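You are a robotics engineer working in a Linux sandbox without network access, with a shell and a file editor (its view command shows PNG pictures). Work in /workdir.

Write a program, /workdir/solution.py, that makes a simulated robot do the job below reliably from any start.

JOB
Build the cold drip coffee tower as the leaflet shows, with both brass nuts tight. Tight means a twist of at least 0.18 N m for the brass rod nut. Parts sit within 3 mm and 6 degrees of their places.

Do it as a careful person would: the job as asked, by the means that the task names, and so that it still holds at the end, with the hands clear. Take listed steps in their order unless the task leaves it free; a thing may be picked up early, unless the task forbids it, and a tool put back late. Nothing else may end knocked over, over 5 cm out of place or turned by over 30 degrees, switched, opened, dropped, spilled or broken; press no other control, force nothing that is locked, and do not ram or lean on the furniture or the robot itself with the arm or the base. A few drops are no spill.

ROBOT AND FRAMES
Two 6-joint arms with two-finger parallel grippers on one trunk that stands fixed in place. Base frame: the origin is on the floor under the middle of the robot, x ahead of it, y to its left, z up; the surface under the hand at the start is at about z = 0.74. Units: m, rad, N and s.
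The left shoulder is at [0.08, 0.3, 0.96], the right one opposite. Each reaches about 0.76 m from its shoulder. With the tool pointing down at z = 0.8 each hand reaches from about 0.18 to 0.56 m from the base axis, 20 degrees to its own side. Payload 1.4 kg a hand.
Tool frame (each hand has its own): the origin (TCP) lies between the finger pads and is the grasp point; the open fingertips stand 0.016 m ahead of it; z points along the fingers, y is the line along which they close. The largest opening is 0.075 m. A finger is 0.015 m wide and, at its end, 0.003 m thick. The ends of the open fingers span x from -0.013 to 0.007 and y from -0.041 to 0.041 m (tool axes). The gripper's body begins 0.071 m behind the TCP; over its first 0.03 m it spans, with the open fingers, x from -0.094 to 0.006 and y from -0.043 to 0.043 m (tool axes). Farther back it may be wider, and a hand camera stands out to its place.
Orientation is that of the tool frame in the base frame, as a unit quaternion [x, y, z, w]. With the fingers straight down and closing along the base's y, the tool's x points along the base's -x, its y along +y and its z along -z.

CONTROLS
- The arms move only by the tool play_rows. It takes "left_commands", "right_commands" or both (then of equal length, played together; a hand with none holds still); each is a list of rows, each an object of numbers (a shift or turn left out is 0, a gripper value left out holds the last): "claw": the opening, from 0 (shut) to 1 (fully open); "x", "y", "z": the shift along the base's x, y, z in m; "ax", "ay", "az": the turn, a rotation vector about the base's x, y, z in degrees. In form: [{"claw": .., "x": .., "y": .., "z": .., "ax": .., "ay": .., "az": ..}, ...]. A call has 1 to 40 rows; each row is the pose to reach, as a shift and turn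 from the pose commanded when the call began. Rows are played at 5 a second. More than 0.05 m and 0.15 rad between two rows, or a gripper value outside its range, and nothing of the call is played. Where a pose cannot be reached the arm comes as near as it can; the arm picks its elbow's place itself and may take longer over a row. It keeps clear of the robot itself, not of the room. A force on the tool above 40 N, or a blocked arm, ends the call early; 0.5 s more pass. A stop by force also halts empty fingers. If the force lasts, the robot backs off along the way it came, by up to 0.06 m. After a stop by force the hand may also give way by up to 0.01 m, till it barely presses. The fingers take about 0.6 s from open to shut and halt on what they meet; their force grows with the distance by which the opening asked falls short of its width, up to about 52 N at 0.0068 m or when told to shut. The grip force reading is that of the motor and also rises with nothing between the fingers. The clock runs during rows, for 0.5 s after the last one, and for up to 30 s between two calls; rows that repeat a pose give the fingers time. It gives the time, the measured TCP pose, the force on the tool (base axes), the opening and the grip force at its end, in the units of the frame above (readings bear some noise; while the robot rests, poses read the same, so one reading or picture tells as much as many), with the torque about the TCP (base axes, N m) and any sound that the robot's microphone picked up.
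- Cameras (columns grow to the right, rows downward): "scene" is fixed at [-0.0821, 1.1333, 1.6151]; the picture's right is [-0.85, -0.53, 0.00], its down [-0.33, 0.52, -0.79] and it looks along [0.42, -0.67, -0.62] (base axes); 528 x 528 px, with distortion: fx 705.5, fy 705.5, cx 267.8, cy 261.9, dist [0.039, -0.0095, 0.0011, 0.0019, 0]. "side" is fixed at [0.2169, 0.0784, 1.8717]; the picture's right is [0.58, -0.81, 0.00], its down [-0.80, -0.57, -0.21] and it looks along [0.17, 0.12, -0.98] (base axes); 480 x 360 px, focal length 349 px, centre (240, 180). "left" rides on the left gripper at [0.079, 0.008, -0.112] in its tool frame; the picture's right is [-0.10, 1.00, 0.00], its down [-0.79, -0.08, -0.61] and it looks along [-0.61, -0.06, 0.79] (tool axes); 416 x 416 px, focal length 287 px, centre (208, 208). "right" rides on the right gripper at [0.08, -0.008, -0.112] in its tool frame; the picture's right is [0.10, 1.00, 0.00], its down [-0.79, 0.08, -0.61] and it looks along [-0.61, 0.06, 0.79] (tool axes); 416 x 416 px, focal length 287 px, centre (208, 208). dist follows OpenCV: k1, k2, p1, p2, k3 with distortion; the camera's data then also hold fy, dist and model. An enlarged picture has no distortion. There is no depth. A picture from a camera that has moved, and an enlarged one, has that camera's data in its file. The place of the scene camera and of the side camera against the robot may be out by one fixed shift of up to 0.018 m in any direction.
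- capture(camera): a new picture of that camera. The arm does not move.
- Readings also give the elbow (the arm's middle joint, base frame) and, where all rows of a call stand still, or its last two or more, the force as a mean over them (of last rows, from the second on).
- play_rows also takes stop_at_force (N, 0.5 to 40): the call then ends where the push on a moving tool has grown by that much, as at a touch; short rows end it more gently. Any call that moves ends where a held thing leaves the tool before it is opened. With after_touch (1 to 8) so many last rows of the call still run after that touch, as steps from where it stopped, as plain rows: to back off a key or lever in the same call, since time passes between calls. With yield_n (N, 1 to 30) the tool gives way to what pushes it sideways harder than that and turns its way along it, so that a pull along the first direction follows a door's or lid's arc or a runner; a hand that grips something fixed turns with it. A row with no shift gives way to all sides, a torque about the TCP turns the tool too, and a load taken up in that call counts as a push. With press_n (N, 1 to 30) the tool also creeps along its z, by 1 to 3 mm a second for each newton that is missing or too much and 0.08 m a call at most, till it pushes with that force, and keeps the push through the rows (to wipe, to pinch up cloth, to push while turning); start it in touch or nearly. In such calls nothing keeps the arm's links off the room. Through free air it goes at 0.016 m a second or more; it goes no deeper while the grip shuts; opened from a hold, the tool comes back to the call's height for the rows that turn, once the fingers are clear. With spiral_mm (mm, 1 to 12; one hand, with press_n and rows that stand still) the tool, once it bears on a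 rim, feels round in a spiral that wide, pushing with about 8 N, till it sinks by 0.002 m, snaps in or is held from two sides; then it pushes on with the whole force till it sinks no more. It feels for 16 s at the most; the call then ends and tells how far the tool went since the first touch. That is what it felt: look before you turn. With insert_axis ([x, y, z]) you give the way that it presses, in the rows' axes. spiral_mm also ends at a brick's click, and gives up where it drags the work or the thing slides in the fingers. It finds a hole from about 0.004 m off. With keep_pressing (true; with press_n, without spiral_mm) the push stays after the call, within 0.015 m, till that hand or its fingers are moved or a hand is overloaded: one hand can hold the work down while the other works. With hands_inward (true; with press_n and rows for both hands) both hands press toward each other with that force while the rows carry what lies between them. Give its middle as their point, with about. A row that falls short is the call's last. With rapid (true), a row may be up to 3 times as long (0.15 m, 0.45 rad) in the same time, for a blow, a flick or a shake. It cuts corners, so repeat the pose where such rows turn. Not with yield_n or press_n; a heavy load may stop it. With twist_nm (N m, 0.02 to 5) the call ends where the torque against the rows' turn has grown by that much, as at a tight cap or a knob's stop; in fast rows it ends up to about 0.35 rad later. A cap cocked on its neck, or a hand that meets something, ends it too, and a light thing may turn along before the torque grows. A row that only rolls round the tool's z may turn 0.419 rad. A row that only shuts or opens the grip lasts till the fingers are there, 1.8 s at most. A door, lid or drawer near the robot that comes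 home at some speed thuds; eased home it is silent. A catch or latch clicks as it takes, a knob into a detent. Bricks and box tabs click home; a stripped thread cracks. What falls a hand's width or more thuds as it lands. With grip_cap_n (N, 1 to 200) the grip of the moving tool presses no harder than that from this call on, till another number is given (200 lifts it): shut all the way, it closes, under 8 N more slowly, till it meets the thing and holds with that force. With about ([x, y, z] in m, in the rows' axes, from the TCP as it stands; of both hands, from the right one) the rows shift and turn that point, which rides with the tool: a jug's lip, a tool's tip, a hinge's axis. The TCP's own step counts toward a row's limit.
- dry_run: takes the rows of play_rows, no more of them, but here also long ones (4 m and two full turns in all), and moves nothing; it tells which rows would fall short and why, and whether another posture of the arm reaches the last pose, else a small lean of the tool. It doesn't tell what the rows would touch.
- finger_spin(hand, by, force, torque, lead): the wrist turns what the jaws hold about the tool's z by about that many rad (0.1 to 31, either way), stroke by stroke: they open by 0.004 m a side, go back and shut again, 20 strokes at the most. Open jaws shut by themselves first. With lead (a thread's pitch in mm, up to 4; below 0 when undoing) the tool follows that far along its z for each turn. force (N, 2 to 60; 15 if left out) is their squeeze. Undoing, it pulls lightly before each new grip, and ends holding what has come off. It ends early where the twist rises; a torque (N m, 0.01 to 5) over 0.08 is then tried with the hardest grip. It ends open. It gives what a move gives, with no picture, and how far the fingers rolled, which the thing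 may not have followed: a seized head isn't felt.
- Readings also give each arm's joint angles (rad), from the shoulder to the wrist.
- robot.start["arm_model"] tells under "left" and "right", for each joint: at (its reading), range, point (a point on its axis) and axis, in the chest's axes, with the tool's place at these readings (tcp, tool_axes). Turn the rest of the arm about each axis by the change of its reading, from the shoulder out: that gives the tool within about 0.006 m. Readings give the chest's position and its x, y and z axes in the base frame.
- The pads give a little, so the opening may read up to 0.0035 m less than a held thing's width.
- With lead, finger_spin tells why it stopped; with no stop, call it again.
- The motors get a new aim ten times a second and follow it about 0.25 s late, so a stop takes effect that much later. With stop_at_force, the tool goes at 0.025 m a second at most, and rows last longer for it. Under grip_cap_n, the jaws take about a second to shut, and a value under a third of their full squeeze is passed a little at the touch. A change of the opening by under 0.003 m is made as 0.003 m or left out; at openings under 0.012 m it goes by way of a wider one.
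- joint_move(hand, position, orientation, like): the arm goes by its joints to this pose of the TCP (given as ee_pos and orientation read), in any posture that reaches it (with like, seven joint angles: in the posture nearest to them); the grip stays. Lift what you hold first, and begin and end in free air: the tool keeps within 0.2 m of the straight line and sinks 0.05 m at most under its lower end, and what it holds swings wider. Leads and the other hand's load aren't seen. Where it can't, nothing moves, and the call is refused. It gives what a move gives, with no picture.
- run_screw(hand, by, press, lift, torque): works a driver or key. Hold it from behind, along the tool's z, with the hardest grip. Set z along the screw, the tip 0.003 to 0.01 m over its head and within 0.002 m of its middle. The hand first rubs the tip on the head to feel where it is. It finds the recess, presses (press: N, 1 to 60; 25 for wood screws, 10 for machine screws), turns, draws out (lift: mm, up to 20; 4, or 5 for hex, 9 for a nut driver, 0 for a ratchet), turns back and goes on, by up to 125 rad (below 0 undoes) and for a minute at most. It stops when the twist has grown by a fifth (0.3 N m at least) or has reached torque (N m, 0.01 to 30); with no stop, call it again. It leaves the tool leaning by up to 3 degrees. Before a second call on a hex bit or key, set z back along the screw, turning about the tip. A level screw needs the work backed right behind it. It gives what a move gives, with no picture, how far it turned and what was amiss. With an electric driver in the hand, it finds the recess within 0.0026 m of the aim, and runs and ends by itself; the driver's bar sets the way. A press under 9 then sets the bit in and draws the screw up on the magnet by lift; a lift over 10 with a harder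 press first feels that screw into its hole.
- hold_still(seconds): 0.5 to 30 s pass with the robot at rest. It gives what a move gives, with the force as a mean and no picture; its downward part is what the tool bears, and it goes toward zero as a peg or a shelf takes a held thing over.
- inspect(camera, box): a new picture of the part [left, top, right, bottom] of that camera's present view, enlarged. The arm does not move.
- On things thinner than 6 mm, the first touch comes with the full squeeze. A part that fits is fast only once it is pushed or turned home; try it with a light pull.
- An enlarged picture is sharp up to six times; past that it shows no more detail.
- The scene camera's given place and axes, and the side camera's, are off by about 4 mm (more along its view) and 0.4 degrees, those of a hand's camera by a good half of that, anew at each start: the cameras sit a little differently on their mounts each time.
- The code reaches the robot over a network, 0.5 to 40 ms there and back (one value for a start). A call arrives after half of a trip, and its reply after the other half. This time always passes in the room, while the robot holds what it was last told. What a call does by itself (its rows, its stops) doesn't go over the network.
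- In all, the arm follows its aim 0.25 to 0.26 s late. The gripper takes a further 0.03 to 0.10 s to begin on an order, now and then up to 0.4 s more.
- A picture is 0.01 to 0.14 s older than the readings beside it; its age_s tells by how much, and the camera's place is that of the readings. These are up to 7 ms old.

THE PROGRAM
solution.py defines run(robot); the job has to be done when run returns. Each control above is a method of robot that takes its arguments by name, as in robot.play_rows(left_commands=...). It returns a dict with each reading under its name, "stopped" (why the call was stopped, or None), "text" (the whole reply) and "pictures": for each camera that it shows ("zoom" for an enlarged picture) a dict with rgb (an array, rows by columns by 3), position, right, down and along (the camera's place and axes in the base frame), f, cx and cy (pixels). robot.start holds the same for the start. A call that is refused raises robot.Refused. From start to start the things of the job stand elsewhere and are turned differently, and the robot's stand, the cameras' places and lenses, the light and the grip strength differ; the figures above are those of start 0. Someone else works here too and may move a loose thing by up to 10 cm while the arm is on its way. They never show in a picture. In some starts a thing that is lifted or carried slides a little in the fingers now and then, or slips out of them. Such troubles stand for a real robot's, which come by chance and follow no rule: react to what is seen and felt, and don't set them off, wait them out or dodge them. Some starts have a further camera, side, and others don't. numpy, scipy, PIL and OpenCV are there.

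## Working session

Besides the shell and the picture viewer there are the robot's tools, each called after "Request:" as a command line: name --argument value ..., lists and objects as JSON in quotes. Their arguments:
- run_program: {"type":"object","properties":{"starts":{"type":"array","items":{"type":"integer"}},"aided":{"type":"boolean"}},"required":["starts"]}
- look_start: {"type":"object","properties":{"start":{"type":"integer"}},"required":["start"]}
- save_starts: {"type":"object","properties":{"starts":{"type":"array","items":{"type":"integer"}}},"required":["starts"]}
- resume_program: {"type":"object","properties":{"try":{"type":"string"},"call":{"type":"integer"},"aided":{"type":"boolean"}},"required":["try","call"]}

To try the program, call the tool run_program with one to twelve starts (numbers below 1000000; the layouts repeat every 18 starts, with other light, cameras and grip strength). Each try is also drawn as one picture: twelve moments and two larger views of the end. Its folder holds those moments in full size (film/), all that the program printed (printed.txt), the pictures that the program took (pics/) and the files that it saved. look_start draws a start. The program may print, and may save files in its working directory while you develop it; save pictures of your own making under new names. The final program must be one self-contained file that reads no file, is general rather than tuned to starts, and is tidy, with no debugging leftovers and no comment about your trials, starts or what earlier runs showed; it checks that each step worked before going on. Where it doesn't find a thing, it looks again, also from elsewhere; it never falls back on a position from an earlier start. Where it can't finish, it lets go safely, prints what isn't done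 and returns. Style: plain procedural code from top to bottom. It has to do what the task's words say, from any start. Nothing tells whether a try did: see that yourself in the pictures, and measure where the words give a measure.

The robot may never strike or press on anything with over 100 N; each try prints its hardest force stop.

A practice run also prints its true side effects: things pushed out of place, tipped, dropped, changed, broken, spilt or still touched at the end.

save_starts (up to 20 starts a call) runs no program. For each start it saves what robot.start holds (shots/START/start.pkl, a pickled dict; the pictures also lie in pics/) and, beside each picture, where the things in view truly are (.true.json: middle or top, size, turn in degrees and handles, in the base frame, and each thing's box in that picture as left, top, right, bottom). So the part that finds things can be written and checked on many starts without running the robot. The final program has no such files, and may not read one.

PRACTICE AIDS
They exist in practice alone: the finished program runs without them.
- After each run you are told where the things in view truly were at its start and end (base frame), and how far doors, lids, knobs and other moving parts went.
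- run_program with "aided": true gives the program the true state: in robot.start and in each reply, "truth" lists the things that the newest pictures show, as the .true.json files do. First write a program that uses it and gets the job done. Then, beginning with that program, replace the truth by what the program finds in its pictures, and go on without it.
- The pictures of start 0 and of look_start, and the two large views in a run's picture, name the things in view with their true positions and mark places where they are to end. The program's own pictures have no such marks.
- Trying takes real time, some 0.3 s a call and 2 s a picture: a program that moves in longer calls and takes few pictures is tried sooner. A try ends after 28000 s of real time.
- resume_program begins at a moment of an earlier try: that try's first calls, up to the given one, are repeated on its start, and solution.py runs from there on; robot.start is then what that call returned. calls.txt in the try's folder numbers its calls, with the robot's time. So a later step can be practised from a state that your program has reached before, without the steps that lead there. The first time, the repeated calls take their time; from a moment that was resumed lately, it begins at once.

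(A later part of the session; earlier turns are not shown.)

```bash
cd /workdir && cat src/80_steps*
```

```text
# ---------------------------------------------------------------- taking and placing

def holding(hand):
    """Tells whether the hand still has its part; if not, that part counts as lost."""
    arm = ARMS[hand]
    if arm["held"] and arm["opening"] < 0.35 * GRIPS[arm["held"]["kind"]][1] * MM:
        arm["held"].update(lost=True, fallen=True)
        arm["held"] = None
    return arm["held"] is not None


def reach_for(robot, hand, part, grasp):
    """Brings the hand down to a pose on a part, guided by its camera. Tells whether it got there,
    and by how much the hand truly stands off its reckoned place."""
    kind, expected, pad = part["kind"], part["T"], pose(np.eye(3), PAD)
    views = watch(robot, part, middle_of(part), 0.16)
    moved = notice_moves(views, expected[:3, 3])
    for height in (SHAPES[kind]["height"] - (GRIPS[kind][0] - 8) * MM, 0.0):
        # The second, grazing view may show no more than half of a glossy part's outline.
        if not refit(views, part, on_table(part, 5)) and (height or support(views, part, surroundings())[0] < 0.4):
            part["lost"] = True
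        error = arm_error(views, hand, middle_of(part))
        target = shifted(part["T"] @ grasp, -error)
        if part.get("lost") or moved or np.linalg.norm(twist_between(expected, part["T"]) * [1, 1, 1, 0, 0, 0.1]) > 0.01:
            return False, error
        if height:
            glide(robot, hand, shifted(target, UP * height))
            # A lying vessel would be seen end-on, without its band.
            if is_vessel(part) and shows_yaw(part):
                break
            views = [take_view(robot, hand)]
    if not poise(robot, hand, pad, target @ pad, 5 * MM, 1.1 * MM):
        return False, error
    dip(robot, hand, PAD, apply(target, PAD)[2])
    return apply(tool_now(hand), PAD)[2] < apply(target, PAD)[2] + 3 * MM, error


def pick(robot, hand, part, grasp):
    """Takes a part up. Tells whether the hand then holds it."""
    arm, kind = ARMS[hand], part["kind"]
    over = shifted(part["T"] @ grasp, UP * hover_height(kind))
    if not travel(robot, hand, solve_joints(hand, over), taking_opening(kind, part["T"])):
        return False
    there, error = reach_for(robot, hand, part, grasp)
    if there:
        set_opening(robot, hand, 0, GRIPS[kind][2])
        arm["held"], arm["grip"] = part, inverse(tool_now(hand)) @ shifted(part["T"], -error)
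        arm["grip"][1, 3] = 0
    glide(robot, hand, shifted(tool_now(hand), UP * (over - tool_now(hand))[2, 3]), 0.01, free=False)
    return holding(hand)


def sight_load(robot, hand, centre, slide=0.2):
    """Measures how the held part lies against the things round centre. Tells from how many sides it was seen."""
    arm = ARMS[hand]
    part = arm["held"]
    sides = examine(robot, part, centre, slide)[1]
    if sides:
        arm["grip"] = inverse(tool_now(hand)) @ part["T"]
    part["T"] = tool_now(hand) @ arm["grip"]
    return sides


def bring_observer(robot, hand, centre, attempt):
    """Has the idle hand's camera look at centre from the working hand's side."""
    sight = centre - lens_now(hand)["T"][:3, 3]
    aside, elevation = ((75, 25), (45, 20), (110, 35))[attempt % 3]
    look_at(robot, OTHER[hand], centre, np.arctan2(sight[1], sight[0]) + SIDE[hand] * aside * DEG, elevation * DEG)


def plan_placing(hand, place):
    """The easiest of the turns that the held part may have at its place, and how far over that it is let go."""
    part = ARMS[hand]["held"]
    turns = np.array([upright(0, 0, 0, yaw) for yaw in ((0, np.pi) if part["kind"] == "yoke" else HEADINGS)])
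    tools = pose_of(place) @ turns @ inverse(ARMS[hand]["grip"])
    for highest in (place["drop"], min(2 * place["drop"], place["drop"] + 3 * MM)):
        costs, drops = strain(hand, tools, highest, place["over"] + 0.015, narrow_opening(part["kind"]), without(THINGS, part))
        costs = over_stroke(costs + slope_cost(tools), place["turn"])
        level, index = np.unravel_index(costs.argmin(), costs.shape)
        if np.isfinite(costs.min()):
            return turns[index], drops[level]
    return None, 0.0


def line_up(robot, hand, place, turned, attempt):
    """Brings the held part just over the mouth of its fit, till it is seen to be on course.
    Later attempts aim a little aside. Returns the part's goal, or None."""
    arm = ARMS[hand]
    part = arm["held"]
    aside = 1.2 * MM * (attempt > 1) * turn(UP * 2.4 * attempt)[0]
    above = shifted(pose_of(place) @ turned, UP * (place["over"] + 0.02)) @ inverse(arm["grip"])
    if not (travel(robot, hand, solve_joints(hand, above)) and holding(hand)):
        return None
    centre = pose_of(place)[:3, 3] + UP * place["over"]
    vantages = [0, 1, 2] if "seat" in place else []
    if vantages and not can_see(OTHER[hand], part):
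        bring_observer(robot, hand, centre, vantages.pop(0))
    for look in range(7):
        sides = sight_load(robot, hand, centre, 1.0 if attempt and not look else 0.2)
        while sides < 2 and vantages:
            bring_observer(robot, hand, centre, vantages.pop(0))
            sides = sight_load(robot, hand, centre)
        goal = shifted(pose_of(place) @ turned, aside)
        over, mouth = (shifted(goal, UP * place[level]) for level in ("over", "gate"))
        frames, miss = course(hand, arm["grip"], over)
        if part["kind"] == "valve":
            # It starts leaning inward by as much as the press by the shoulder will tip it outward.
            swing = jacobian(frames, centre)[:, 1]
            mouth = twisted(mouth, np.r_[0, 0, 0, swing[3:] * place["gate"] / swing[2]])
        if not (holding(hand) and (sides or "seat" not in place)) or np.linalg.norm(miss * [1, 1, 0, 0.1, 0.1, 0.1]) > 0.035:
            break
        miss *= [1, 1, 0, 0.012, 0.012, 0.06 * (part["kind"] == "yoke")]
        if look and np.linalg.norm(miss) < place["leeway"] * (0.9 + look / 8):
            ready = place["gate"] in (0, place["over"]) or poise(robot, hand, arm["grip"], mouth, 6 * MM, place["leeway"] / 2)
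            return goal if ready and holding(hand) else None
        if not (poise(robot, hand, arm["grip"], over, 7 * MM, place["leeway"] / 2) and holding(hand)):
            break
    return None


def press(robot, hand, goal, gate):
    """Sinks the held plug through a neck's mouth to its goal by the shoulder alone, pushing harder bit by bit.
    The shoulder's lag tells the force; the other motors take up their share of it, so that their joints stay put
    and the plug stays upright. Then it eases off. Tells whether the plug went home."""
    arm = ARMS[hand]
    plug, before, trim, height = arm["held"], arm["gears"], np.zeros(6), gate
    if not dip(robot, hand, arm["grip"][:3, 3], goal[2, 3] + gate - MM, 1.5 * MM):
        return False
    lever = -jacobian(frames_at(hand, links_now(hand)), tool_now(hand)[:3, 3])[2]
    lead, (down, up) = lever / STIFFNESS, usual_drag(before) * SHOULDER
    for _ in range(30):
        force = max(0.0, (arm["aim"] - arm["gears"] - down)[1] / lead[1])
        last, height = height, (plug["T"] - goal)[2, 3] + force * FLEX
        if force > (7 if last - MM < height < 3 * MM else 27):
            break
        trim[3:] += (before - arm["gears"])[3:]
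        aim = np.where(SHOULDER, arm["gears"] + down + 2 * lead, before + trim + 1.3 * lead) + force * lead
        if not (play(robot, hand, [aim] * 3) and holding(hand)):
            break
    play(robot, hand, [arm["gears"] + 0.9 * up + lead * left - SHOULDER * (force - left) * FLEX / lever[1]
                       for left in np.linspace(force, 0, 8)])
    return holding(hand) and height < 5.5 * MM


def lower(robot, hand, goal, gate, drop):
    """Lowers the held part through the mouth of its fit, to the height drop over its goal.
    Tells whether it is there, or at least so deep in its fit that it can't miss its seat."""
    arm = ARMS[hand]
    part, grip = arm["held"], arm["grip"]
    foot, floor = grip[:3, 3], goal[2, 3] + drop
    if part["kind"] == "valve" and gate:
        return press(robot, hand, goal, gate)
    if gate - drop > 7 * MM and not dip(robot, hand, foot, goal[2, 3] + gate - 7 * MM, 2.5 * MM):
        return False
    if part["kind"] in ("long", "short"):
        # In a light grip, a spindle follows its rod instead of binding on it.
        set_opening(robot, hand, 0, 12)
    forget_friction(hand)
    stalls = 0
    while part["T"][2, 3] > floor + 12 * MM and stalls < 3 and holding(hand):
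        z = max(part["T"][2, 3] - 0.03, floor + 5 * MM)
        glide(robot, hand, shifted(goal, UP * (z - goal[2, 3])) @ inverse(grip), 0.006, free=False)
        stalls += int((part["T"][2, 3] - z) / (7 * MM))
    if part["T"][2, 3] < floor + 15 * MM:
        dip(robot, hand, foot, floor, MM)
    return holding(hand) and part["T"][2, 3] < floor + np.clip(0.4 * (gate - drop), 2.5 * MM, 0.025)


def ease_off(robot, hand, opening):
    """Takes the strain out of the arm, and opens the hand."""
    play(robot, hand, [ARMS[hand]["gears"]])
    set_opening(robot, hand, opening)


def withdraw(robot, hand, place):
    """Draws the held part up out of its fit, with no more than a light pull. Tells whether it came free."""
    part, tool, seat, gain = ARMS[hand]["held"], tool_now(hand), pose_of(place)[:3, 3], np.inf
    near = np.linalg.norm(part["T"][:2, 3] - seat[:2]) < 0.02
    while near and gain > 5 * MM and part["T"][2, 3] < seat[2] + place["over"] + 8 * MM and holding(hand):
        z = tool_now(hand)[2, 3]
        glide(robot, hand, shifted(tool, UP * (z + 0.015 - tool[2, 3])), 0.01, free=False)
        gain = tool_now(hand)[2, 3] - z
    return gain > 5 * MM or part["T"][2, 3] > seat[2] + place["gate"] + 5 * MM


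def let_go(robot, hand, place, drop):
    """Leaves the held part in or over its place, and draws the hand up."""
    kind = ARMS[hand]["held"]["kind"]
    ARMS[hand]["held"] = None
    ease_off(robot, hand, narrow_opening(kind))
    lift = min(place["over"] - drop, TABLE + ROD_TOP + 0.03 - tool_now(hand)[2, 3])
    glide(robot, hand, shifted(tool_now(hand), UP * max(hover_height(kind), lift)), 0.012)


def put(robot, hand, place):
    """Sets the held part into a place and lets go. Tells whether it got that far."""
    part = ARMS[hand]["held"]
    withdraw(robot, hand, place)
    for attempt in range(4):
        turned, drop = plan_placing(hand, place) if holding(hand) else (None, 0.0)
        if turned is None:
            break
        goal = line_up(robot, hand, place, turned, attempt)
        home = goal is not None and lower(robot, hand, goal, place["gate"], drop)
        home = home and (not place["turn"] or start_thread(robot, hand, place))
        # A part that has caught in its fit is left there: a harder pull would lift the tower.
        if home or (holding(hand) and not withdraw(robot, hand, place)):
            part["lost"] = part["fallen"] = "seat" not in place and (drop > 5 * MM or lean_of(pose_of(place)) > 1)
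            let_go(robot, hand, place, drop)
            return True
    return False


def set_down(robot, hand):
    """Leaves the held part on a free spot of the table, upright if the grasp allows it.
    Tells whether the hand is then empty."""
    part = ARMS[hand]["held"]
    for lean, drop in ((0.0, 4.5 * MM), (0.0, 0.02), (np.pi / 2, 0.02), (np.pi, 0.02)):
        for T in free_spots(part, [hand])[:30]:
            if holding(hand):
                put(robot, hand, table_place(resting(part["kind"], *T[:2, 3], yaw_of(T), lean), drop))
    return not holding(hand)


def lift_nearer(robot, hand, part):
    """Pinches a part as little short of its middle as need be, and stands it nearer. Tells whether there was a way to try."""
    kind, heading = part["kind"], bearing(hand, middle_of(part))
    height, width, _ = GRIPS[kind]
    for short in np.arange(2, 6 + width / 4, 2):
        spot = part["T"][:3, 3] + turn(UP * heading) @ [-short * MM, 0, (height + 5) * MM]
        tools = np.array([tool_pose(spot, heading, tilt * DEG) @ upright(*-PAD) for tilt in range(30, 90)])
        costs = strain(hand, tools, 0, hover_height(kind), wide_opening(kind), THINGS)[0][0]
        if np.isfinite(costs.min()):
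            return not pick(robot, hand, part, inverse(part["T"]) @ tools[costs.argmin()]) or set_down(robot, hand)
    return False


def drag_nearer(robot, hand, part):
    """Drags a flat part toward the robot, with shut fingers in its hole. Tells whether there was a way to try."""
    heading = bearing(hand, middle_of(part))
    inward = -turn(UP * heading)[:, 0]
    spot = part["T"][:3, 3] + UP * (SHAPES[part["kind"]]["height"] + 5 * MM) + inward * 4 * MM
    tools = np.array([tool_pose(spot, heading + aside * DEG, tilt) @ upright(0, 0, 0, roll * DEG) @ upright(*-PAD)
                      for tilt in TILTS[8:] for aside in (-12, 0, 12) for roll in range(-105, 106, 15)])
    pull = inward * np.clip(np.linalg.norm((part["T"] - ARMS[hand]["mount"])[:2, 3]) - 0.66, 0.03, 0.08)
    costs = sum(strain(hand, shifted(tools, pull * share), 0, 0.03, 0.0, without(THINGS, part))[0][0] for share in (0, 0.5, 1))
    tool = tools[costs.argmin()]
    if np.isfinite(costs.min()) and travel(robot, hand, solve_joints(hand, shifted(tool, UP * 0.03)), 0.0):
        if reach_for(robot, hand, part, inverse(part["T"]) @ tool)[0]:
            way = np.array([shifted(tool_now(hand), pull * share) for share in np.linspace(0, 1, 16)])
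            follow(robot, hand, solve_joints(hand, way) + SHOULDER * 0.03, free=False)
            part["T"], part["lost"] = shifted(part["T"], pull), True
        glide(robot, hand, shifted(tool_now(hand), UP * 0.04), 0.01, free=False)
    return np.isfinite(costs.min())


def draw_nearer(robot, part):
    """Fetches a part that stands too far off for a proper grasp. Tells whether there was a way to try."""
    distance, hand = min((np.linalg.norm((part["T"] - ARMS[h]["mount"])[:2, 3]), h) for h in HANDS)
    fetch = drag_nearer if part["kind"] in ("lid", "yoke") else lift_nearer
    return distance > 0.62 and park(robot, OTHER[hand], middle_of(part)[None]) and fetch(robot, hand, part)


def seated(robot, hand, part, place):
    """Looks at a part that a hand has let go, in doubt from other sides too. Tells whether it sits in its place."""
    for attempt in range(3):
        if attempt:
            bring_observer(robot, hand, middle_of(part), attempt)
        part["T"] = upright(*pose_of(place)[:3, 3], yaw_of(part["T"]))
        views, sides = examine(robot, part, middle_of(part), 0.6)
        ideal = dict(part, T=upright(*pose_of(place)[:3, 3], yaw_of(part["T"])))
        near = np.linalg.norm(middle_of(part) - middle_of(ideal)) < 2 * place["leeway"] and lean_of(part["T"]) < 4 * DEG
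        shares = [support(views, thing, without(surroundings(), part))[0] for thing in (part, ideal)]
        if sides and (near or shares[1] > shares[0] - 0.08):
            part["lost"] = part["fallen"] = False
            return True
    part["lost"] = part["fallen"] = not sides
    return False
```

```bash
cd /workdir && cat src/70_grasp*; grep -n "mat" src/20_shapes* src/10_head*; ls runs/030_start105 runs/030_start105/film runs/030_start105/pics | head -80
```

```text
# ---------------------------------------------------------------- choosing grasps

# For each kind: how high over its foot the fingertips end and how wide it is there (mm), and the squeeze (N).
GRIPS = {"mat": (3.5, 58, 20), "beaker": (35, 56, 25), "long": (76, 26, 48), "short": (50, 26, 48),
         "yoke": (2, 68, 48), "cup": (30, 54, 25), "sieve": (32, 12, 25), "spreader": (5, 56, 25),
         "nut": (3, 26, 25), "flask": (50, 56, 25), "valve": (88, 12, 48), "lid": (5.5, 58, 25)}
TILTS = np.r_[-24:42:7, 44:86:4] * DEG
HEADINGS = np.arange(0, 360, 6) * DEG


def grasps(kind, tilts=TILTS):
    """Tool poses in a part's own frame, by tilt and heading."""
    heights = (GRIPS[kind][0] + 5 * (np.cos(tilts) + np.abs(np.sin(tilts)))) * MM
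    return np.array([[tool_pose(UP * height, heading, tilt) @ pose(np.eye(3), -PAD) for heading in HEADINGS]
                     for height, tilt in zip(heights, tilts)])


def wide_opening(kind):
    return min(FULL_OPENING, (GRIPS[kind][1] + 20) * MM)


def narrow_opening(kind):
    return min(FULL_OPENING, (GRIPS[kind][1] + (6 if kind == "mat" else 10)) * MM)


def on_tower(T):
    return T[2, 3] > TABLE + 0.012 and lean_of(T) < 1


def taking_opening(kind, T):
    return narrow_opening(kind) if on_tower(T) else wide_opening(kind)


def strain(hand, tools, drop, lift, opening, things):
    """How awkward it is to bring the tool down from lift over each pose, to it or to a height of up
    to drop over it; infinite where it can't be done. Returns the costs for some such heights, and these."""
    ends = drop * np.array([1, 0.7, 0.45, 0.2, 0] if drop else [0])
    room, free, elbow, costs = np.inf, 0.04, np.inf, []
    for z in np.r_[np.linspace(lift, drop + 0.012, 3), ends]:
        links = solve_joints(hand, shifted(tools, UP * z))
        room, elbow = np.minimum(room, joint_room(hand, links)), np.minimum(elbow, links[..., 2])
        free = np.where(room > 0.03, free, 0.0)
        free[free > MM] = np.minimum(free[free > MM], clearance(hand, links[free > MM], opening, things))
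        cost = 0.1 / room.clip(0.03) + 4 * MM / free.clip(MM)
        cost += 11 * (0.95 - elbow).clip(0) ** 2 + 25 * (STEADY_ELBOW - elbow).clip(0)
        costs.append(np.where(free > MM, cost + links[..., 4:] ** 2 @ [1, 0.15] + 4 * np.sqrt(z) + 80 * z, np.inf))
    return np.array(costs[3:]), ends


def strain_at(hand, part, T, drop, lift, opening):
    things = without(THINGS, part) + [dict(part, T=T)]
    costs = strain(hand, T @ grasps(part["kind"]), drop, lift, opening, things)[0]
    return costs.min(0) + 0.5 * (TILTS[:, None] - 0.3) ** 2


def taking_strain(hand, part, T):
    """The strain of each grasp on a part that stands at T; grasps like those that failed cost more.
    On the tower, the fingertips may come to rest on a rim a little short of their usual depth."""
    kind = part["kind"]
    alike = [np.linalg.norm((T @ grasps(kind) - tool) * [1, 1, 1, 10], axis=(2, 3)) < 0.6 for tool in part.get("failed", [])]
    return strain_at(hand, part, T, 3 * MM * on_tower(T), hover_height(kind), taking_opening(kind, T)) + 2 * sum(alike)


def over_stroke(costs, angle):
    """For each heading, the worst cost along a clockwise turn by this angle."""
    return np.max([np.roll(costs, k, -1) for k in range(round(angle / HEADINGS[1]) + 1)], 0)


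def best_grasp(kind, taking, leaving):
    """The cost and index of the best grasp for both ends of a move. Only the yoke's heading carries over."""
    if kind == "yoke":
        total = taking + np.minimum(leaving, np.roll(leaving, len(HEADINGS) // 2, 1))
    else:
        total = taking + leaving.min(1, keepdims=True)
    return total.min(), np.unravel_index(total.argmin(), total.shape)


def hover_height(kind):
    return max(0.04, SHAPES[kind]["height"] - GRIPS[kind][0] * MM + 0.02)


def free_spots(part, hands):
    """Poses on the table, in front of the base and beside it, where the part would stand well clear of all else;
    those that are handiest for the hands come first."""
    base, form = the("base")["T"][:3, 3], SHAPES[part["kind"]]
    spots = np.array([upright(base[0] + x, base[1] + y, TABLE, RANDOM.uniform(0, 2 * np.pi))
                      for x in np.arange(form["radius"] - 0.215, 0.13, 0.035) for y in np.arange(-0.45, 0.46, 0.035)
                      if x < -0.1 or abs(y) > 0.2])
    spots = spots[room_around(apply_each(spots, form["points"][::7]), 0.0, without(surroundings(), part)) > 0.03]
    reaches = np.array([np.linalg.norm((spots - ARMS[hand]["mount"])[:, :2, 3], axis=1) for hand in hands])
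    return spots[np.argsort(np.abs(reaches - 0.42).max(0) + RANDOM.uniform(0, 0.1, len(spots)))]


def plan_move(part, place):
    """The hand and grasp with which to take a part, and where to bring it: to its place if one grasp
    serves both ends, else to a spot on the table where it can be taken anew. None if there is no way."""
    kind = part["kind"]
    taking = {hand: taking_strain(hand, part, part["T"]) for hand in HANDS}
    leaving = {hand: over_stroke(strain_at(hand, part, pose_of(place), place["drop"], place["over"] + 0.02,
                                           narrow_opening(kind)), place["turn"]) for hand in HANDS}
    takers, leavers = ([hand for hand in HANDS if np.isfinite(costs[hand].min())] for costs in (taking, leaving))
    if not (takers and leavers):
        return None
    cost, index, hand = min(best_grasp(kind, taking[hand], leaving[hand]) + (hand,) for hand in HANDS)
    plans = [(cost, hand, grasps(kind)[index], place)]
    if cost > 2.5 + sum(min(costs[hand].min() for hand in HANDS) for costs in (taking, leaving)):
        for T in free_spots(part, [min(HANDS, key=lambda h: costs[h].min()) for costs in (taking, leaving)])[:20]:
            between = {hand: taking_strain(hand, part, T) for hand in {*takers, *leavers}}
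            cost, index, hand = min(best_grasp(kind, taking[hand], between[hand]) + (hand,) for hand in takers)
            cost += min(best_grasp(kind, between[h], leaving[h])[0] for h in leavers)
            if np.isfinite(cost):
                plans.append((cost + 1.5, hand, grasps(kind)[index], table_place(T)))
            if len(plans) == 5:
                break
    cost, *plan = min(plans, key=lambda plan: plan[0])
    return plan if np.isfinite(cost) else None


def slope_cost(tools):
    """Fingers that close on a sloping line would catch under a round part."""
    return 40 * tools[..., 2, 1] ** 2


def plan_righting(part):
    """The hand and grasp with which to take a toppled part, and a place on the table where it is let go:
    upright if that can be done, else on its side, or tipped so far that it sinks onto its foot. None if there is no way."""
    kind = part["kind"]
    lift, opening, tools = hover_height(kind), wide_opening(kind), grasps(kind, np.arange(-148, 149, 4) * DEG)
    takes = part["T"] @ tools
    takes[..., 2, 3] += (TABLE + 9 * MM - apply_each(takes, PAD[None])[..., 0, 2]).clip(0)
    taking = {hand: strain(hand, takes, 0, lift, opening, THINGS)[0][0] + slope_cost(takes) for hand in HANDS}
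    for lean, drop in ((0, 4.5 * MM), (TOPPLED[kind][0], 4.5 * MM) if kind in TOPPLED else (65, 0.03)):
        plans = [(np.inf,)]
        for hand in [hand for hand in HANDS if np.isfinite(taking[hand].min())]:
            rows = np.isfinite(taking[hand].min(1))
            for spot in free_spots(part, [hand])[:6]:
                poses = np.array([resting(kind, *spot[:2, 3], yaw, lean * DEG) @ upright(0, 0, 0, spin)
                                  for yaw in HEADINGS for spin in (0, np.pi)])
                leaving = strain(hand, poses @ tools[rows, :1], drop, lift + drop, opening, without(THINGS, part))[0].min(0)
                # With its foot away from the robot, a lying part is easiest to stand up.
                leaving += 2 * poses[:, :3, 2] @ turn(UP * bearing(hand, spot[:3, 3]))[:, 0] * (kind in TOPPLED)
                cost, index = best_grasp(kind, taking[hand][rows], leaving)
                plans.append((cost, hand, inverse(part["T"]) @ takes[rows][index],
                              table_place(poses[leaving[index[0]].argmin()], drop)))
        cost, *plan = min(plans, key=lambda plan: plan[0])
        if np.isfinite(cost):
            return plan
    return None


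def table_place(T, drop=4.5 * MM):
    return {"T": T, "gate": 0.0, "over": drop + 0.01, "drop": drop, "turn": 0.0, "leeway": 6 * MM}


def pose_of(place):
    """A place on the tower goes with the part that it lies on."""
    return place["on"]["T"] @ inverse(place["on"]["seat"]) @ place["seat"] if "seat" in place else place["T"]


src/20_shapes.py:3:# cut to a hollow cylinder: low corner, high corner, x, inner and outer radius) and a material.
src/20_shapes.py:12:def lathe(profile, material, x=0.0):
src/20_shapes.py:40:    return edges, np.array(solids), material
src/20_shapes.py:43:def block(low, high, material, axes=(0, 1, 2), bore=(0.0, 0.0)):
src/20_shapes.py:54:    return np.array(edges), np.array([[*low, *high, *bore, 1000.0]]), material
src/20_shapes.py:57:def sheet(corners, spacing, material, solids=()):
src/20_shapes.py:66:    return np.array(edges), np.array(solids).reshape(-1, 9), material
src/20_shapes.py:69:def tube(inner, outer, low, high, material, bevel=0.0, x=0.0):
src/20_shapes.py:71:    return lathe([(inner, low), (outer, low), *top, (inner, high)], material, x)
src/20_shapes.py:94:            "material": np.concatenate([np.full(len(p[0]), p[2]) for p in pieces]),
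src/20_shapes.py:96:            "solid_material": np.concatenate([np.full(len(p[1]), p[2]) for p in pieces])}
src/20_shapes.py:107:    "mat": shape(29, 9, tube(0, 29, 0, 9, CORK, 1.5)),
src/20_shapes.py:168:    return GLASS in SHAPES[thing["kind"]]["solid_material"]
src/10_head.py:23:    return Rotation.from_matrix(R).as_rotvec()
runs/030_start105:
calls.txt
film
film.png
log.txt
moves.pkl
o0078_mat.jpg
o0080_mat.jpg
o0094_cup.jpg
o0096_cup.jpg
o0107_cup.jpg
o0110_cup.jpg
o0118_cup.jpg
o0123_flask.jpg
o0125_flask.jpg
o0134_flask.jpg
o0138_flask.jpg
o0147_flask.jpg
o0151_long.jpg
o0153_long.jpg
o0161_long.jpg
o0164_long.jpg
o0173_long.jpg
o0176_nut.jpg
o0178_nut.jpg
o0188_nut.jpg
o0192_nut.jpg
o0199_nut.jpg
o0202_nut.jpg
pics
printed.txt
solution.py
state00.pkl
state01.pkl
v0075_survey.pkl
v0078_mat.pkl
v0088_find.pkl
v0094_cup.pkl
v0107_cup.pkl
v0110_cup.pkl
v0118_cup.pkl
v0123_find.pkl
v0123_flask.pkl
v0134_flask.pkl
v0138_flask.pkl
v0147_flask.pkl
v0151_long.pkl
v0161_long.pkl
v0164_long.pkl
v0173_long.pkl
v0176_nut.pkl
v0188_nut.pkl
v0192_nut.pkl
v0199_nut.pkl
v0202_base.pkl

runs/030_start105/film:
00_0s.png
01_18s.png
02_39s.png
03_55s.png
04_74s.png
05_123s.png
06_157s.png
07_216s.png
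08_258s.png
09_289s.png
10_342s.png
11_384s.png

runs/030_start105/pics:
000_left.json
000_left.png
000_right.json
000_right.png
000_scene.json
000_scene.png
000_side.json
000_side.png
006_zoom.json
```

```bash
cd /workdir && ls runs | grep -E "start(15|33|51|69|87|105)$"; for r in $(ls runs | grep -E "start(15|33|51|69|87)$"); do echo == $r; awk '/STEP 0/,/STEP 1/' runs/$r/log.txt | cut -c1-170 | head -14; done
```

```text
017_start15
018_start15
020_start15
021_start15
022_start15
023_start15
024_start51
025_start69
026_start87
030_start105
== 017_start15
== 018_start15
== 020_start15
  75   163 ==== STEP 0 ('mat', 'base', 0, 20, 24, 24) real 252
  75   163 plan mat [770.9 424.3 740. ] None 0.6s
  79   190  refit mat 2 [ 396.5 -166.2    0. ] lean [0. 0.] yaw -91.3 moved [-0.2 -0.   0.   0.   0.   0. ] le 1.00/1.0 [ 1.9 -0.5 -0.9] sc 1.00/0.8 [-0.  0. -0.]
  81   192  refit mat 1 [ 397.8 -165.4    0. ] lean [0. 0.] yaw -91.3 moved [-0.8  1.3  0.   0.   0.   0. ] le 1.00/0.9 [ 1.3  0.  -0.7]
  82   193  poise True 1 [-0.2  1.1  0.  -0.1 -0.2  0.2] h 10.8 el 0.97
  85   197  dip True 3 0.6 dq [ 0 14  2  0  0  0] lag [-8 42 -6 12  9 10]
  87   203 draw_nearer True
  91   203 find_again True
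  91   203 search_for True
  91   203 plan mat [770.6 424.2 740. ] None 1.4s
  94   207  refit mat 2 [ 396.5 -165.8    0. ] lean [0. 0.] yaw -91.3 moved [-0.3  0.   0.   0.   0.   0. ] le 1.00/1.0 [ 2.2 -0.7 -0.6] sc 0.98/0.8 [-0.   0.1 -0. ]
  96   209  refit mat 1 [ 397.5 -165.3    0. ] lean [0. 0.] yaw -91.3 moved [-0.6  0.9  0.   0.   0.   0. ] le 1.00/0.9 [ 1.5  0.4 -0.8]
  98   212  poise True 2 [-0.5 -0.2  0.  -0.1  0.7  0. ] h 6.6 el 0.95
 101   216  dip True 3 0.6 dq [1 9 0 0 0 0] lag [-6 36  4  3  9  8]
== 021_start15
  75   165 ==== STEP 0 ('mat',) far
  75   165 plan mat [771.3 424.  740. ] None 1.7s
  78   180  refit mat 2 [ 396.9 -164.4    0. ] lean [0. 0.] yaw -91.2 moved [-2.   0.3  0.   0.   0.   0. ] le 1.00/1.0 [ 0.5 -0.7 -0.1] sc 1.00/0.1 [-0.  0. -0.]
  80   181  refit mat 1 [ 398.1 -163.8    0. ] lean [0. 0.] yaw -91.2 moved [-0.6  1.1  0.   0.   0.   0. ] le 1.00/1.0 [ 0.  -0.1 -1. ]
  88   193  poise True 8 [-1.3 -0.1  0.  -0.6 -0.1 -0.3] h 2.2 el 0.55
  90   195  dip True 2 -1.2 dq [ 1  3  4 -1  0 -2] lag [  1  37 -33  10  -2   4]
  91   198  opening (0, 20) 0.0559 16.3
  92   200 pick True
  92   200 plan_placing True 0.0045000000000000005
  96   206  refit mat 2 [426.2 144.4  31.4] lean [-0.1 -0.1] yaw -82.8 moved [-0.4  0.  -2.2  0.4 -0.1  0. ] le 0.78/0.9 [-0.6  0.3 -1. ] sc 0.98/0.5 [-0.  -0.1  0.1] si 
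  97   208  poise True 1 [ 1.3  0.8  0.  -0.4 -0.2 -0. ] h 6.9 el 2.50
 100   208  refit mat 2 [428.6 136.8  20.8] lean [-0.1  1.1] yaw -82.7 moved [ 0.5 -1.6 -0.5  0.1  0.   0. ] le 0.90/0.9 [-0.1 -0.9 -1.6] sc 1.00/0.5 [-0.  -0.1  0.1] si 
 102   211  dip True 1 -0.4 dq [-1 14  1  0  0  0] lag [ 4 21  5 -9 -7  1]
 102   211  lower True 2 [-4.7 -0.2  4.1 -0.1  1.2 -0. ] F [-0.5, -0.8, 4.4]
== 022_start15
  75   165 ==== STEP 0 ('mat', 'base', 0, 20, 24, 24) real 435
  75   165 plan mat [771.  424.6 740. ] None 1.6s
  78   197  refit mat 2 [ 396.8 -165.7    0. ] lean [0. 0.] yaw -91.3 moved [-0.7  0.2  0.   0.   0.   0. ] le 1.00/1.0 [ 1.1 -0.7 -0.3] sc 1.00/0.2 [-0.  0. -0.]
  80   199  refit mat 1 [ 398.3 -164.7    0. ] lean [0. 0.] yaw -91.3 moved [-1.   1.5  0.   0.   0.   0. ] le 0.97/1.0 [ 0.1 -0.2 -1.6]
  86   207  poise True 6 [-0.3 -0.8  0.  -0.1  0.2 -0.1] h 4.2 el 0.49
  89   210  dip True 3 -2.6 dq [  1  10   5 -10   0   0] lag [  4  30 -11  15  -8   7]
  90   213  opening (0, 20) 0.0559 16.6
  91   215 pick True
  91   215 plan_placing True 0.0045000000000000005
  94   220  refit mat 2 [428.8 141.2  35.3] lean [-0.2  0.1] yaw -80.4 moved [-1.1 -2.8 -1.5 -0.   0.1  0. ] le 0.85/0.9 [-1.  -2.4  0.2] sc 1.00/0.5 [ 0.  -0.2  0.1]
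  95   222  poise True 1 [-0.4 -1.4  0.   0.1  0.3 -0.2] h 6.4 el 2.49
  97   222  refit mat 2 [429.3 139.3  21. ] lean [-0.4  0.5] yaw -80.6 moved [-0.6  1.3  0.1 -0.1  0.  -0. ] le 0.84/0.8 [-1.  -0.8  0.2] sc 1.00/0.5 [-0.  -0.1  0.1]
  99   226  dip True 1 0.9 dq [ 2 17  1 -2  0  0] lag [  2  20  11  -4 -11  -3]
  99   226  lower True 2 [-0.1 -0.4  5.4 -0.5  0.5  0.1] F [-0.4, 0.7, 5.3]
== 023_start15
  75   153 ==== STEP 0 ('mat', 'base', 0, 20, 24, 24) real 184
  75   153 plan mat [771.6 423.7 740. ] None 0.8s
  78   172  refit mat 2 [ 397.5 -164.7    0. ] lean [0. 0.] yaw -91.2 moved [-1.7  0.9  0.   0.   0.   0. ] le 1.00/1.0 [ 0.6 -1.3 -0.4] sc 0.92/0.2 [-0.  0. -0.]
  80   174  refit mat 1 [ 398.4 -163.5    0. ] lean [0. 0.] yaw -91.2 moved [-1.2  0.9  0.   0.   0.   0. ] le 1.00/1.0 [ 0.1 -0.1  1.1]
  82   177  poise True 2 [ 0.6 -0.9  0.  -0.2 -0.1 -0.4] h 8.2 el 0.52
  83   178  dip True 1 -0.6 dq [ 2  2 19 -3  2  0] lag [ -5  33 -10  10   7  -8]
  84   180  opening (0, 20) 0.0559 16.6
  85   182 pick True
  85   182 plan_placing True 0.00315
  88   188  refit mat 2 [425.4 141.   36.5] lean [-0.2  1.3] yaw -80.2 moved [-0.6 -2.   0.5  0.4 -0.7 -0. ] le 0.85/0.9 [-0.9 -1.7  0. ] sc 1.00/0.5 [-0.  -0.2  0.1]
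  89   190  poise True 1 [0.7 1.3 0.  0.  0.2 0.2] h 8.4 el 2.48
  91   190  refit mat 2 [430.7 137.3  23.1] lean [-0.4  0.9] yaw -80.1 moved [-0.  -0.1  0.3 -0.   0.   0. ] le 0.91/0.8 [-0.7 -1.7  0.2] sc 1.00/0.5 [-0.  -0.2  0.1]
  93   193  dip True 1 0.7 dq [ 0  9  0  0 -2  0] lag [-6 21  1 -3  0  2]
  93   193  lower True 2 [-3.7 -2.7  3.9 -0.4  0.8 -0.6] F [-1.0, -0.2, 4.2]
== 024_start51
  75   152 ==== STEP 0 ('mat', 'base', 0, 20, 24, 24) real 193
  75   152 plan mat [771.2 424.9 740. ] None 0.6s
  79   170  refit mat 2 [ 396.1 -167.6    0. ] lean [0. 0.] yaw -91.5 moved [-0.1 -0.2  0.   0.   0.   0. ] le 1.00/1.0 [ 1.9 -0.2 -0.4] sc 1.00/0.8 [0.  0.1 0.1] si 0.32
  81   172  refit mat 1 [ 397.6 -165.4    0. ] lean [0. 0.] yaw -91.5 moved [-2.2  1.4  0.   0.   0.   0. ] le 0.82/1.0 [ 0.1 -0.2 -2. ]
  93   188  poise True 12 [-1.2 -1.2  0.  -0.4  0.4 -0.4] h 6.1 el 0.51
  95   191  dip True 2 -2.8 dq [ 0  5 16 -8  0  0] lag [ -7  34 -22   9   8   8]
  96   193  opening (0, 20) 0.0559 16.4
  97   196 pick True
  97   196 plan_placing True 0.00315
 101   201  refit mat 2 [427.8 177.9  33. ] lean [ 0.  -0.4] yaw -80.1 moved [-0.7 -1.8 -1.1 -0.2  0.3 -0. ] le 0.90/0.9 [-1.2 -1.6  0.6] sc 0.98/0.6 [ 0.  -0.2 -0.2] si 
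 102   203  poise True 1 [-0.3  0.7  0.  -0.1  0.2  0.2] h 7.7 el 2.63
 105   203  refit mat 2 [432.1 171.5  22.5] lean [-0.4  1. ] yaw -79.5 moved [ 0.   0.3  0.3  0.1 -0.1 -0. ] le 0.94/0.9 [-1.1 -1.5  0.9] sc 1.00/0.5 [ 0.  -0.2 -0.2] si 
 108   207  dip True 2 0.8 dq [-1 17  0  0  0  0] lag [-2 26  5  5 11  3]
 108   207  lower True 3 [-1.8 -1.5  4.   0.   0.7 -0.2] F [-1.2, -0.8, 4.9]
== 025_start69
  75   162 ==== STEP 0 ('mat', 'base', 0, 20, 24, 24) real 318
  75   162 plan mat [771.5 424.  740. ] None 1.9s
  79   188  refit mat 2 [ 396.8 -166.2    0. ] lean [0. 0.] yaw -91.3 moved [-0.2  0.1  0.   0.   0.   0. ] le 1.00/1.0 [ 1.4 -2.9  0.5] sc 0.00/0.0 [0. 0. 0.] si 0.78/0.
  81   190  refit mat 1 [ 398.9 -164.1    0. ] lean [0. 0.] yaw -91.3 moved [-2.1  2.   0.   0.   0.   0. ] le 1.00/1.0 [ 0.2 -0.2 -0.4]
  85   196  poise True 4 [-1.3  0.1  0.  -0.3  0.2 -0.3] h 5.4 el 0.53
  88   199  dip True 3 -1.6 dq [-1 15 -5 -5  0  0] lag [ 4 28  4 -2  6 -8]
  89   201  opening (0, 20) 0.0559 16.3
  90   204 pick True
  90   204 plan_placing True 0.0045000000000000005
  94   210  refit mat 2 [360.6 181.2  33.8] lean [-0.  -0.9] yaw -80.5 moved [-1.2  0.2  0.4  0.   0.4 -0. ] le 0.95/0.8 [-1.3  0.4  0.6] sc 1.00/0.5 [-0.1  0.1 -0. ] si 
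  95   212  poise True 1 [-2.7 -0.9  0.   0.2  0.2 -0.2] h 5.8 el 2.72
  98   212  refit mat 2 [358.1 177.5  20.6] lean [-0.4  0.8] yaw -81.3 moved [-0.  -0.4  0.2  0.1 -0.   0. ] le 0.93/0.8 [-1.2  0.1  0.8] sc 1.00/0.5 [-0.1  0.1 -0. ] si 
 101   217  dip True 2 -2.6 dq [ 1 25  3 -2  1  0] lag [-3 13  9  8 -1 -8]
 101   217  lower True 3 [-2.1  1.   1.9 -0.5  0.9  0. ] F [1.2, -0.6, 4.2]
== 026_start87
  75   167 ==== STEP 0 ('mat', 'base', 0, 20, 24, 24) real 379
  75   167 plan mat [771.3 421.3 740. ] None 1.7s
  78   199  refit mat 2 [ 395.8 -166.6    0. ] lean [0. 0.] yaw -91.2 moved [-0.4 -0.2  0.   0.   0.   0. ] le 1.00/1.0 [ 1.7 -2.2 -2. ] sc 0.99/1.0 [-0.   0.1 -0. ]
  80   202  refit mat 1 [ 396.4 -163.8    0. ] lean [0. 0.] yaw -91.2 moved [-2.8  0.5  0.   0.   0.   0. ] le 1.00/1.0 [ 0.2 -0.1 -0.9]
  85   208  poise True 5 [ 0.4  0.4  0.   1.2 -0.7  0.3] h 11.0 el 0.61
  88   212  dip True 3 -1.5 dq [ 0 16  5 -4  0  0] lag [ -1  33 -10  15  -4  10]
  89   215  opening (0, 20) 0.0559 16.1
  90   217 pick True
  90   217 plan_placing True 0.0045000000000000005
  94   222  refit mat 2 [427.7 138.2  34.4] lean [-0.7  0.9] yaw -80.7 moved [ 2.2  0.4 -1.6  0.5 -0.7  0. ] le 0.84/0.9 [ 0.4  0.5 -1.3] sc 1.00/0.9 [-0.1 -0.   0.2] si 
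  95   224  poise True 1 [ 0.  -0.   0.  -0.2 -0.2  0.3] h 5.9 el 2.52
  98   224  refit mat 2 [428.1 138.6  20.1] lean [-0.1  0.9] yaw -80.0 moved [ 0.4 -0.9 -0.3  0.   0.1 -0. ] le 0.93/0.9 [ 0.6 -0.4 -1.6] sc 1.00/0.9 [-0.1 -0.   0.2] si 
 101   229  dip True 2 -0.7 dq [ 0 21  0 -1  0  0] lag [ 4 24  2  2  7  4]
 101   229  lower True 3 [-3.2 -0.5  3.8 -0.2  0.9 -0.1] F [-1.2, -0.6, 4.4]awk: fatal: cannot open file `runs/017_start15/log.txt' for reading: No such file or directory
```

```bash
cd /workdir && sed -n 74,92p runs/030_start105/calls.txt | cut -c1-250; ls runs/030_start105/pics | grep -E "^0(7[6-9]|8[0-9])" ; cat tools/mont.py | head -20; cat src/90_run*
```

```text
74 161.1 s play_rows
75 163.8 s play_rows
76 188.9 s play_rows
77 189.0 s capture
78 189.1 s inspect
79 191.1 s play_rows
80 191.1 s capture
81 192.6 s play_rows
82 193.9 s play_rows
83 199.4 s play_rows
84 201.6 s play_rows
85 204.9 s play_rows
86 204.9 s inspect
87 205.0 s inspect
88 205.1 s inspect
89 216.4 s play_rows
90 221.4 s play_rows
91 223.1 s play_rows
92 223.1 s capture
076_left.json
076_left.png
078_left.json
078_left.png
081_left.json
081_left.png
085_right.json
085_right.png
087_right.json
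087_right.png
import sys
from PIL import Image, ImageDraw
def mont(files, out, cols=3, size=None, label=True):
    ims=[Image.open(f).convert('RGB') if isinstance(f,str) else f for f in files]
    if size: ims=[im.resize((size,int(size*im.height/im.width)),Image.LANCZOS) for im in ims]
    w=max(i.width for i in ims);h=max(i.height for i in ims)
    rows=(len(ims)+cols-1)//cols
    M=Image.new('RGB',(w*min(cols,len(ims)),h*rows))
    d=ImageDraw.Draw(M)
    for k,im in enumerate(ims):
        M.paste(im,(k%cols*w,k//cols*h))
        if label and isinstance(files[k],str): d.text((k%cols*w+2,k//cols*h+2),files[k][-32:],fill=(255,0,255))
    M.save(out)
if __name__=='__main__':
    mont(sys.argv[4:],sys.argv[1],int(sys.argv[2]),int(sys.argv[3]) or None)
# ---------------------------------------------------------------- the job

# The leaflet's steps: the kind of part, what it fits on, its place along the base, and three heights of its
# foot (mm): when seated, where it has to find its way into its fit, and where it clears what is already there.
STEPS = (("mat", "base", 0, 20, 24, 24),
         ("beaker", "base", 0, 29, 29, 29),
         ("long", "base", 1, 20, 200, 200),
         ("long", "base", -1, 20, 200, 200),
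         ("yoke", "base", 0, 108, 200, 200),
         ("cup", "yoke", 0, 102, 118, 118),
         ("sieve", "cup", 0, 105.5, 121, 158),
         ("spreader", "cup", 0, 152, 158, 158),
         ("short", "base", 1, 118, 200, 200),
         ("short", "base", -1, 118, 200, 200),
         ("yoke", "base", 0, 180, 200, 200),
         ("nut", "base", 1, 197.5, 200, 200),
         ("nut", "base", -1, 197.5, 200, 200),
         ("flask", "yoke", 0, 174, 190, 190),
         ("valve", "flask", 0, 178, 193, 260),
         ("lid", "flask", 0, 254, 260, 281))


def tower_place(kind, host, side, seat, gate, over):
    return {"on": max((thing for thing in THINGS if thing["kind"] == host), key=lambda thing: thing["T"][2, 3]),
            "seat": upright(side * ROD_X, 0, seat * MM), "gate": (gate - seat) * MM, "over": (over - seat) * MM,
            "drop": np.clip(gate - seat - 8, 4.5, 68) * MM * (kind not in ("nut", "valve")),
            "turn": FIRST_TURN * (kind == "nut"), "leeway": MM}


def make_room(robot, part, place):
    """Moves away a loose part that stands close to the given one or to its place. Tells whether it did."""
    ends = np.array([part["T"], pose_of(place)])
    gaps = [(np.linalg.norm((ends - other["T"])[:, :2, 3], axis=1).min(), other) for other in without(loose_parts(), part)]
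    for other in [other for gap, other in sorted(gaps, key=lambda pair: pair[0]) if gap < 0.2]:
        spots = [T for T in free_spots(other, ["left" if other["T"][1, 3] > 0 else "right"])
                 if np.linalg.norm((ends - T)[:, :2, 3], axis=1).min() > 0.22]
        if spots and bring(robot, other, table_place(spots[0])):
            return True
    return False


def bring(robot, part, place):
    """Brings a part to a place, with detours and new tries as needed. Tells whether it is seen to sit there."""
    for _ in range(14):
        if not recover(robot, part):
            # It may have fallen into its place, or onto the tower close by.
            look_at(robot, "left", pose_of(place)[:3, 3], -0.6, 0.6)
            if seated(robot, "left", part, place):
                return True
            if part["lost"]:
                break
        standing = lean_of(part["T"]) < 1
        plan = plan_move(part, place) if standing else plan_righting(part)
        if plan is None:
            helped = (standing and draw_nearer(robot, part)) or ("seat" in place and make_room(robot, part, place))
            if standing and not helped:
                break
            continue
        hand, grasp, target = plan
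        park(robot, OTHER[hand], np.array([middle_of(part), pose_of(target)[:3, 3]]))
        tool = part["T"] @ grasp
        if not pick(robot, hand, part, grasp):
            part.setdefault("failed", []).append(tool)
        elif not put(robot, hand, target) and holding(hand):
            if not set_down(robot, hand):
                break
        elif target is place and np.linalg.norm((pose_of(place) - part["T"])[:2, 3]) < 0.03:
            if seated(robot, hand, part, place):
                return True
    return False


def clear_the_site(robot):
    """Moves parts aside that the growing tower would hem in."""
    base, built = the("base")["T"], []
    for kind, _, side, seat, *_ in STEPS:
        for part in [t for t in loose_parts() if t["kind"] == kind and np.linalg.norm((t["T"] - base)[:2, 3]) < 0.25]:
            THINGS.extend(built)
            later = min(taking_strain(hand, part, part["T"]).min() for hand in HANDS)
            THINGS[:] = without(THINGS, *built)
            if later > 4:
                now, hand = min((taking_strain(hand, part, part["T"]).min(), hand) for hand in HANDS)
                if now < later - 1:
                    bring(robot, part, table_place(free_spots(part, [hand])[0]))
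        built.append({"kind": kind, "T": base @ upright(side * ROD_X, 0, seat * MM)})


def do_step(robot, kind, host, side, *heights):
    """Adds one part to the tower. Tells whether it is seen to sit there, and if it is a nut, whether it is tight."""
    place = tower_place(kind, host, side, *heights)
    part = max((thing for thing in loose_parts() if thing["kind"] == kind),
               key=lambda thing: side * apply(inverse(pose_of(place)), thing["T"][:3, 3])[0])
    for _ in range(4):
        if "seat" not in part:
            if not bring(robot, part, place):
                break
            part["seat"], part["T"] = place["seat"], pose_of(place)
        if kind != "nut" or tighten(robot, part):
            return True
    return False


def run(robot):
    if not survey(robot):
        print("Nothing built. Not found:", ", ".join(missing_kinds()))
        return
    clear_the_site(robot)
    for number, step in enumerate(STEPS):
        if not do_step(robot, *step):
            print("Not done:", ", ".join(kind for kind, *_ in STEPS[number:]))
            break
    else:
        for kind in NUDGES:
            if not recentre(robot, the(kind)):
                print("Not quite in its place:", kind)
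    for hand in HANDS:
        park(robot, hand)
```

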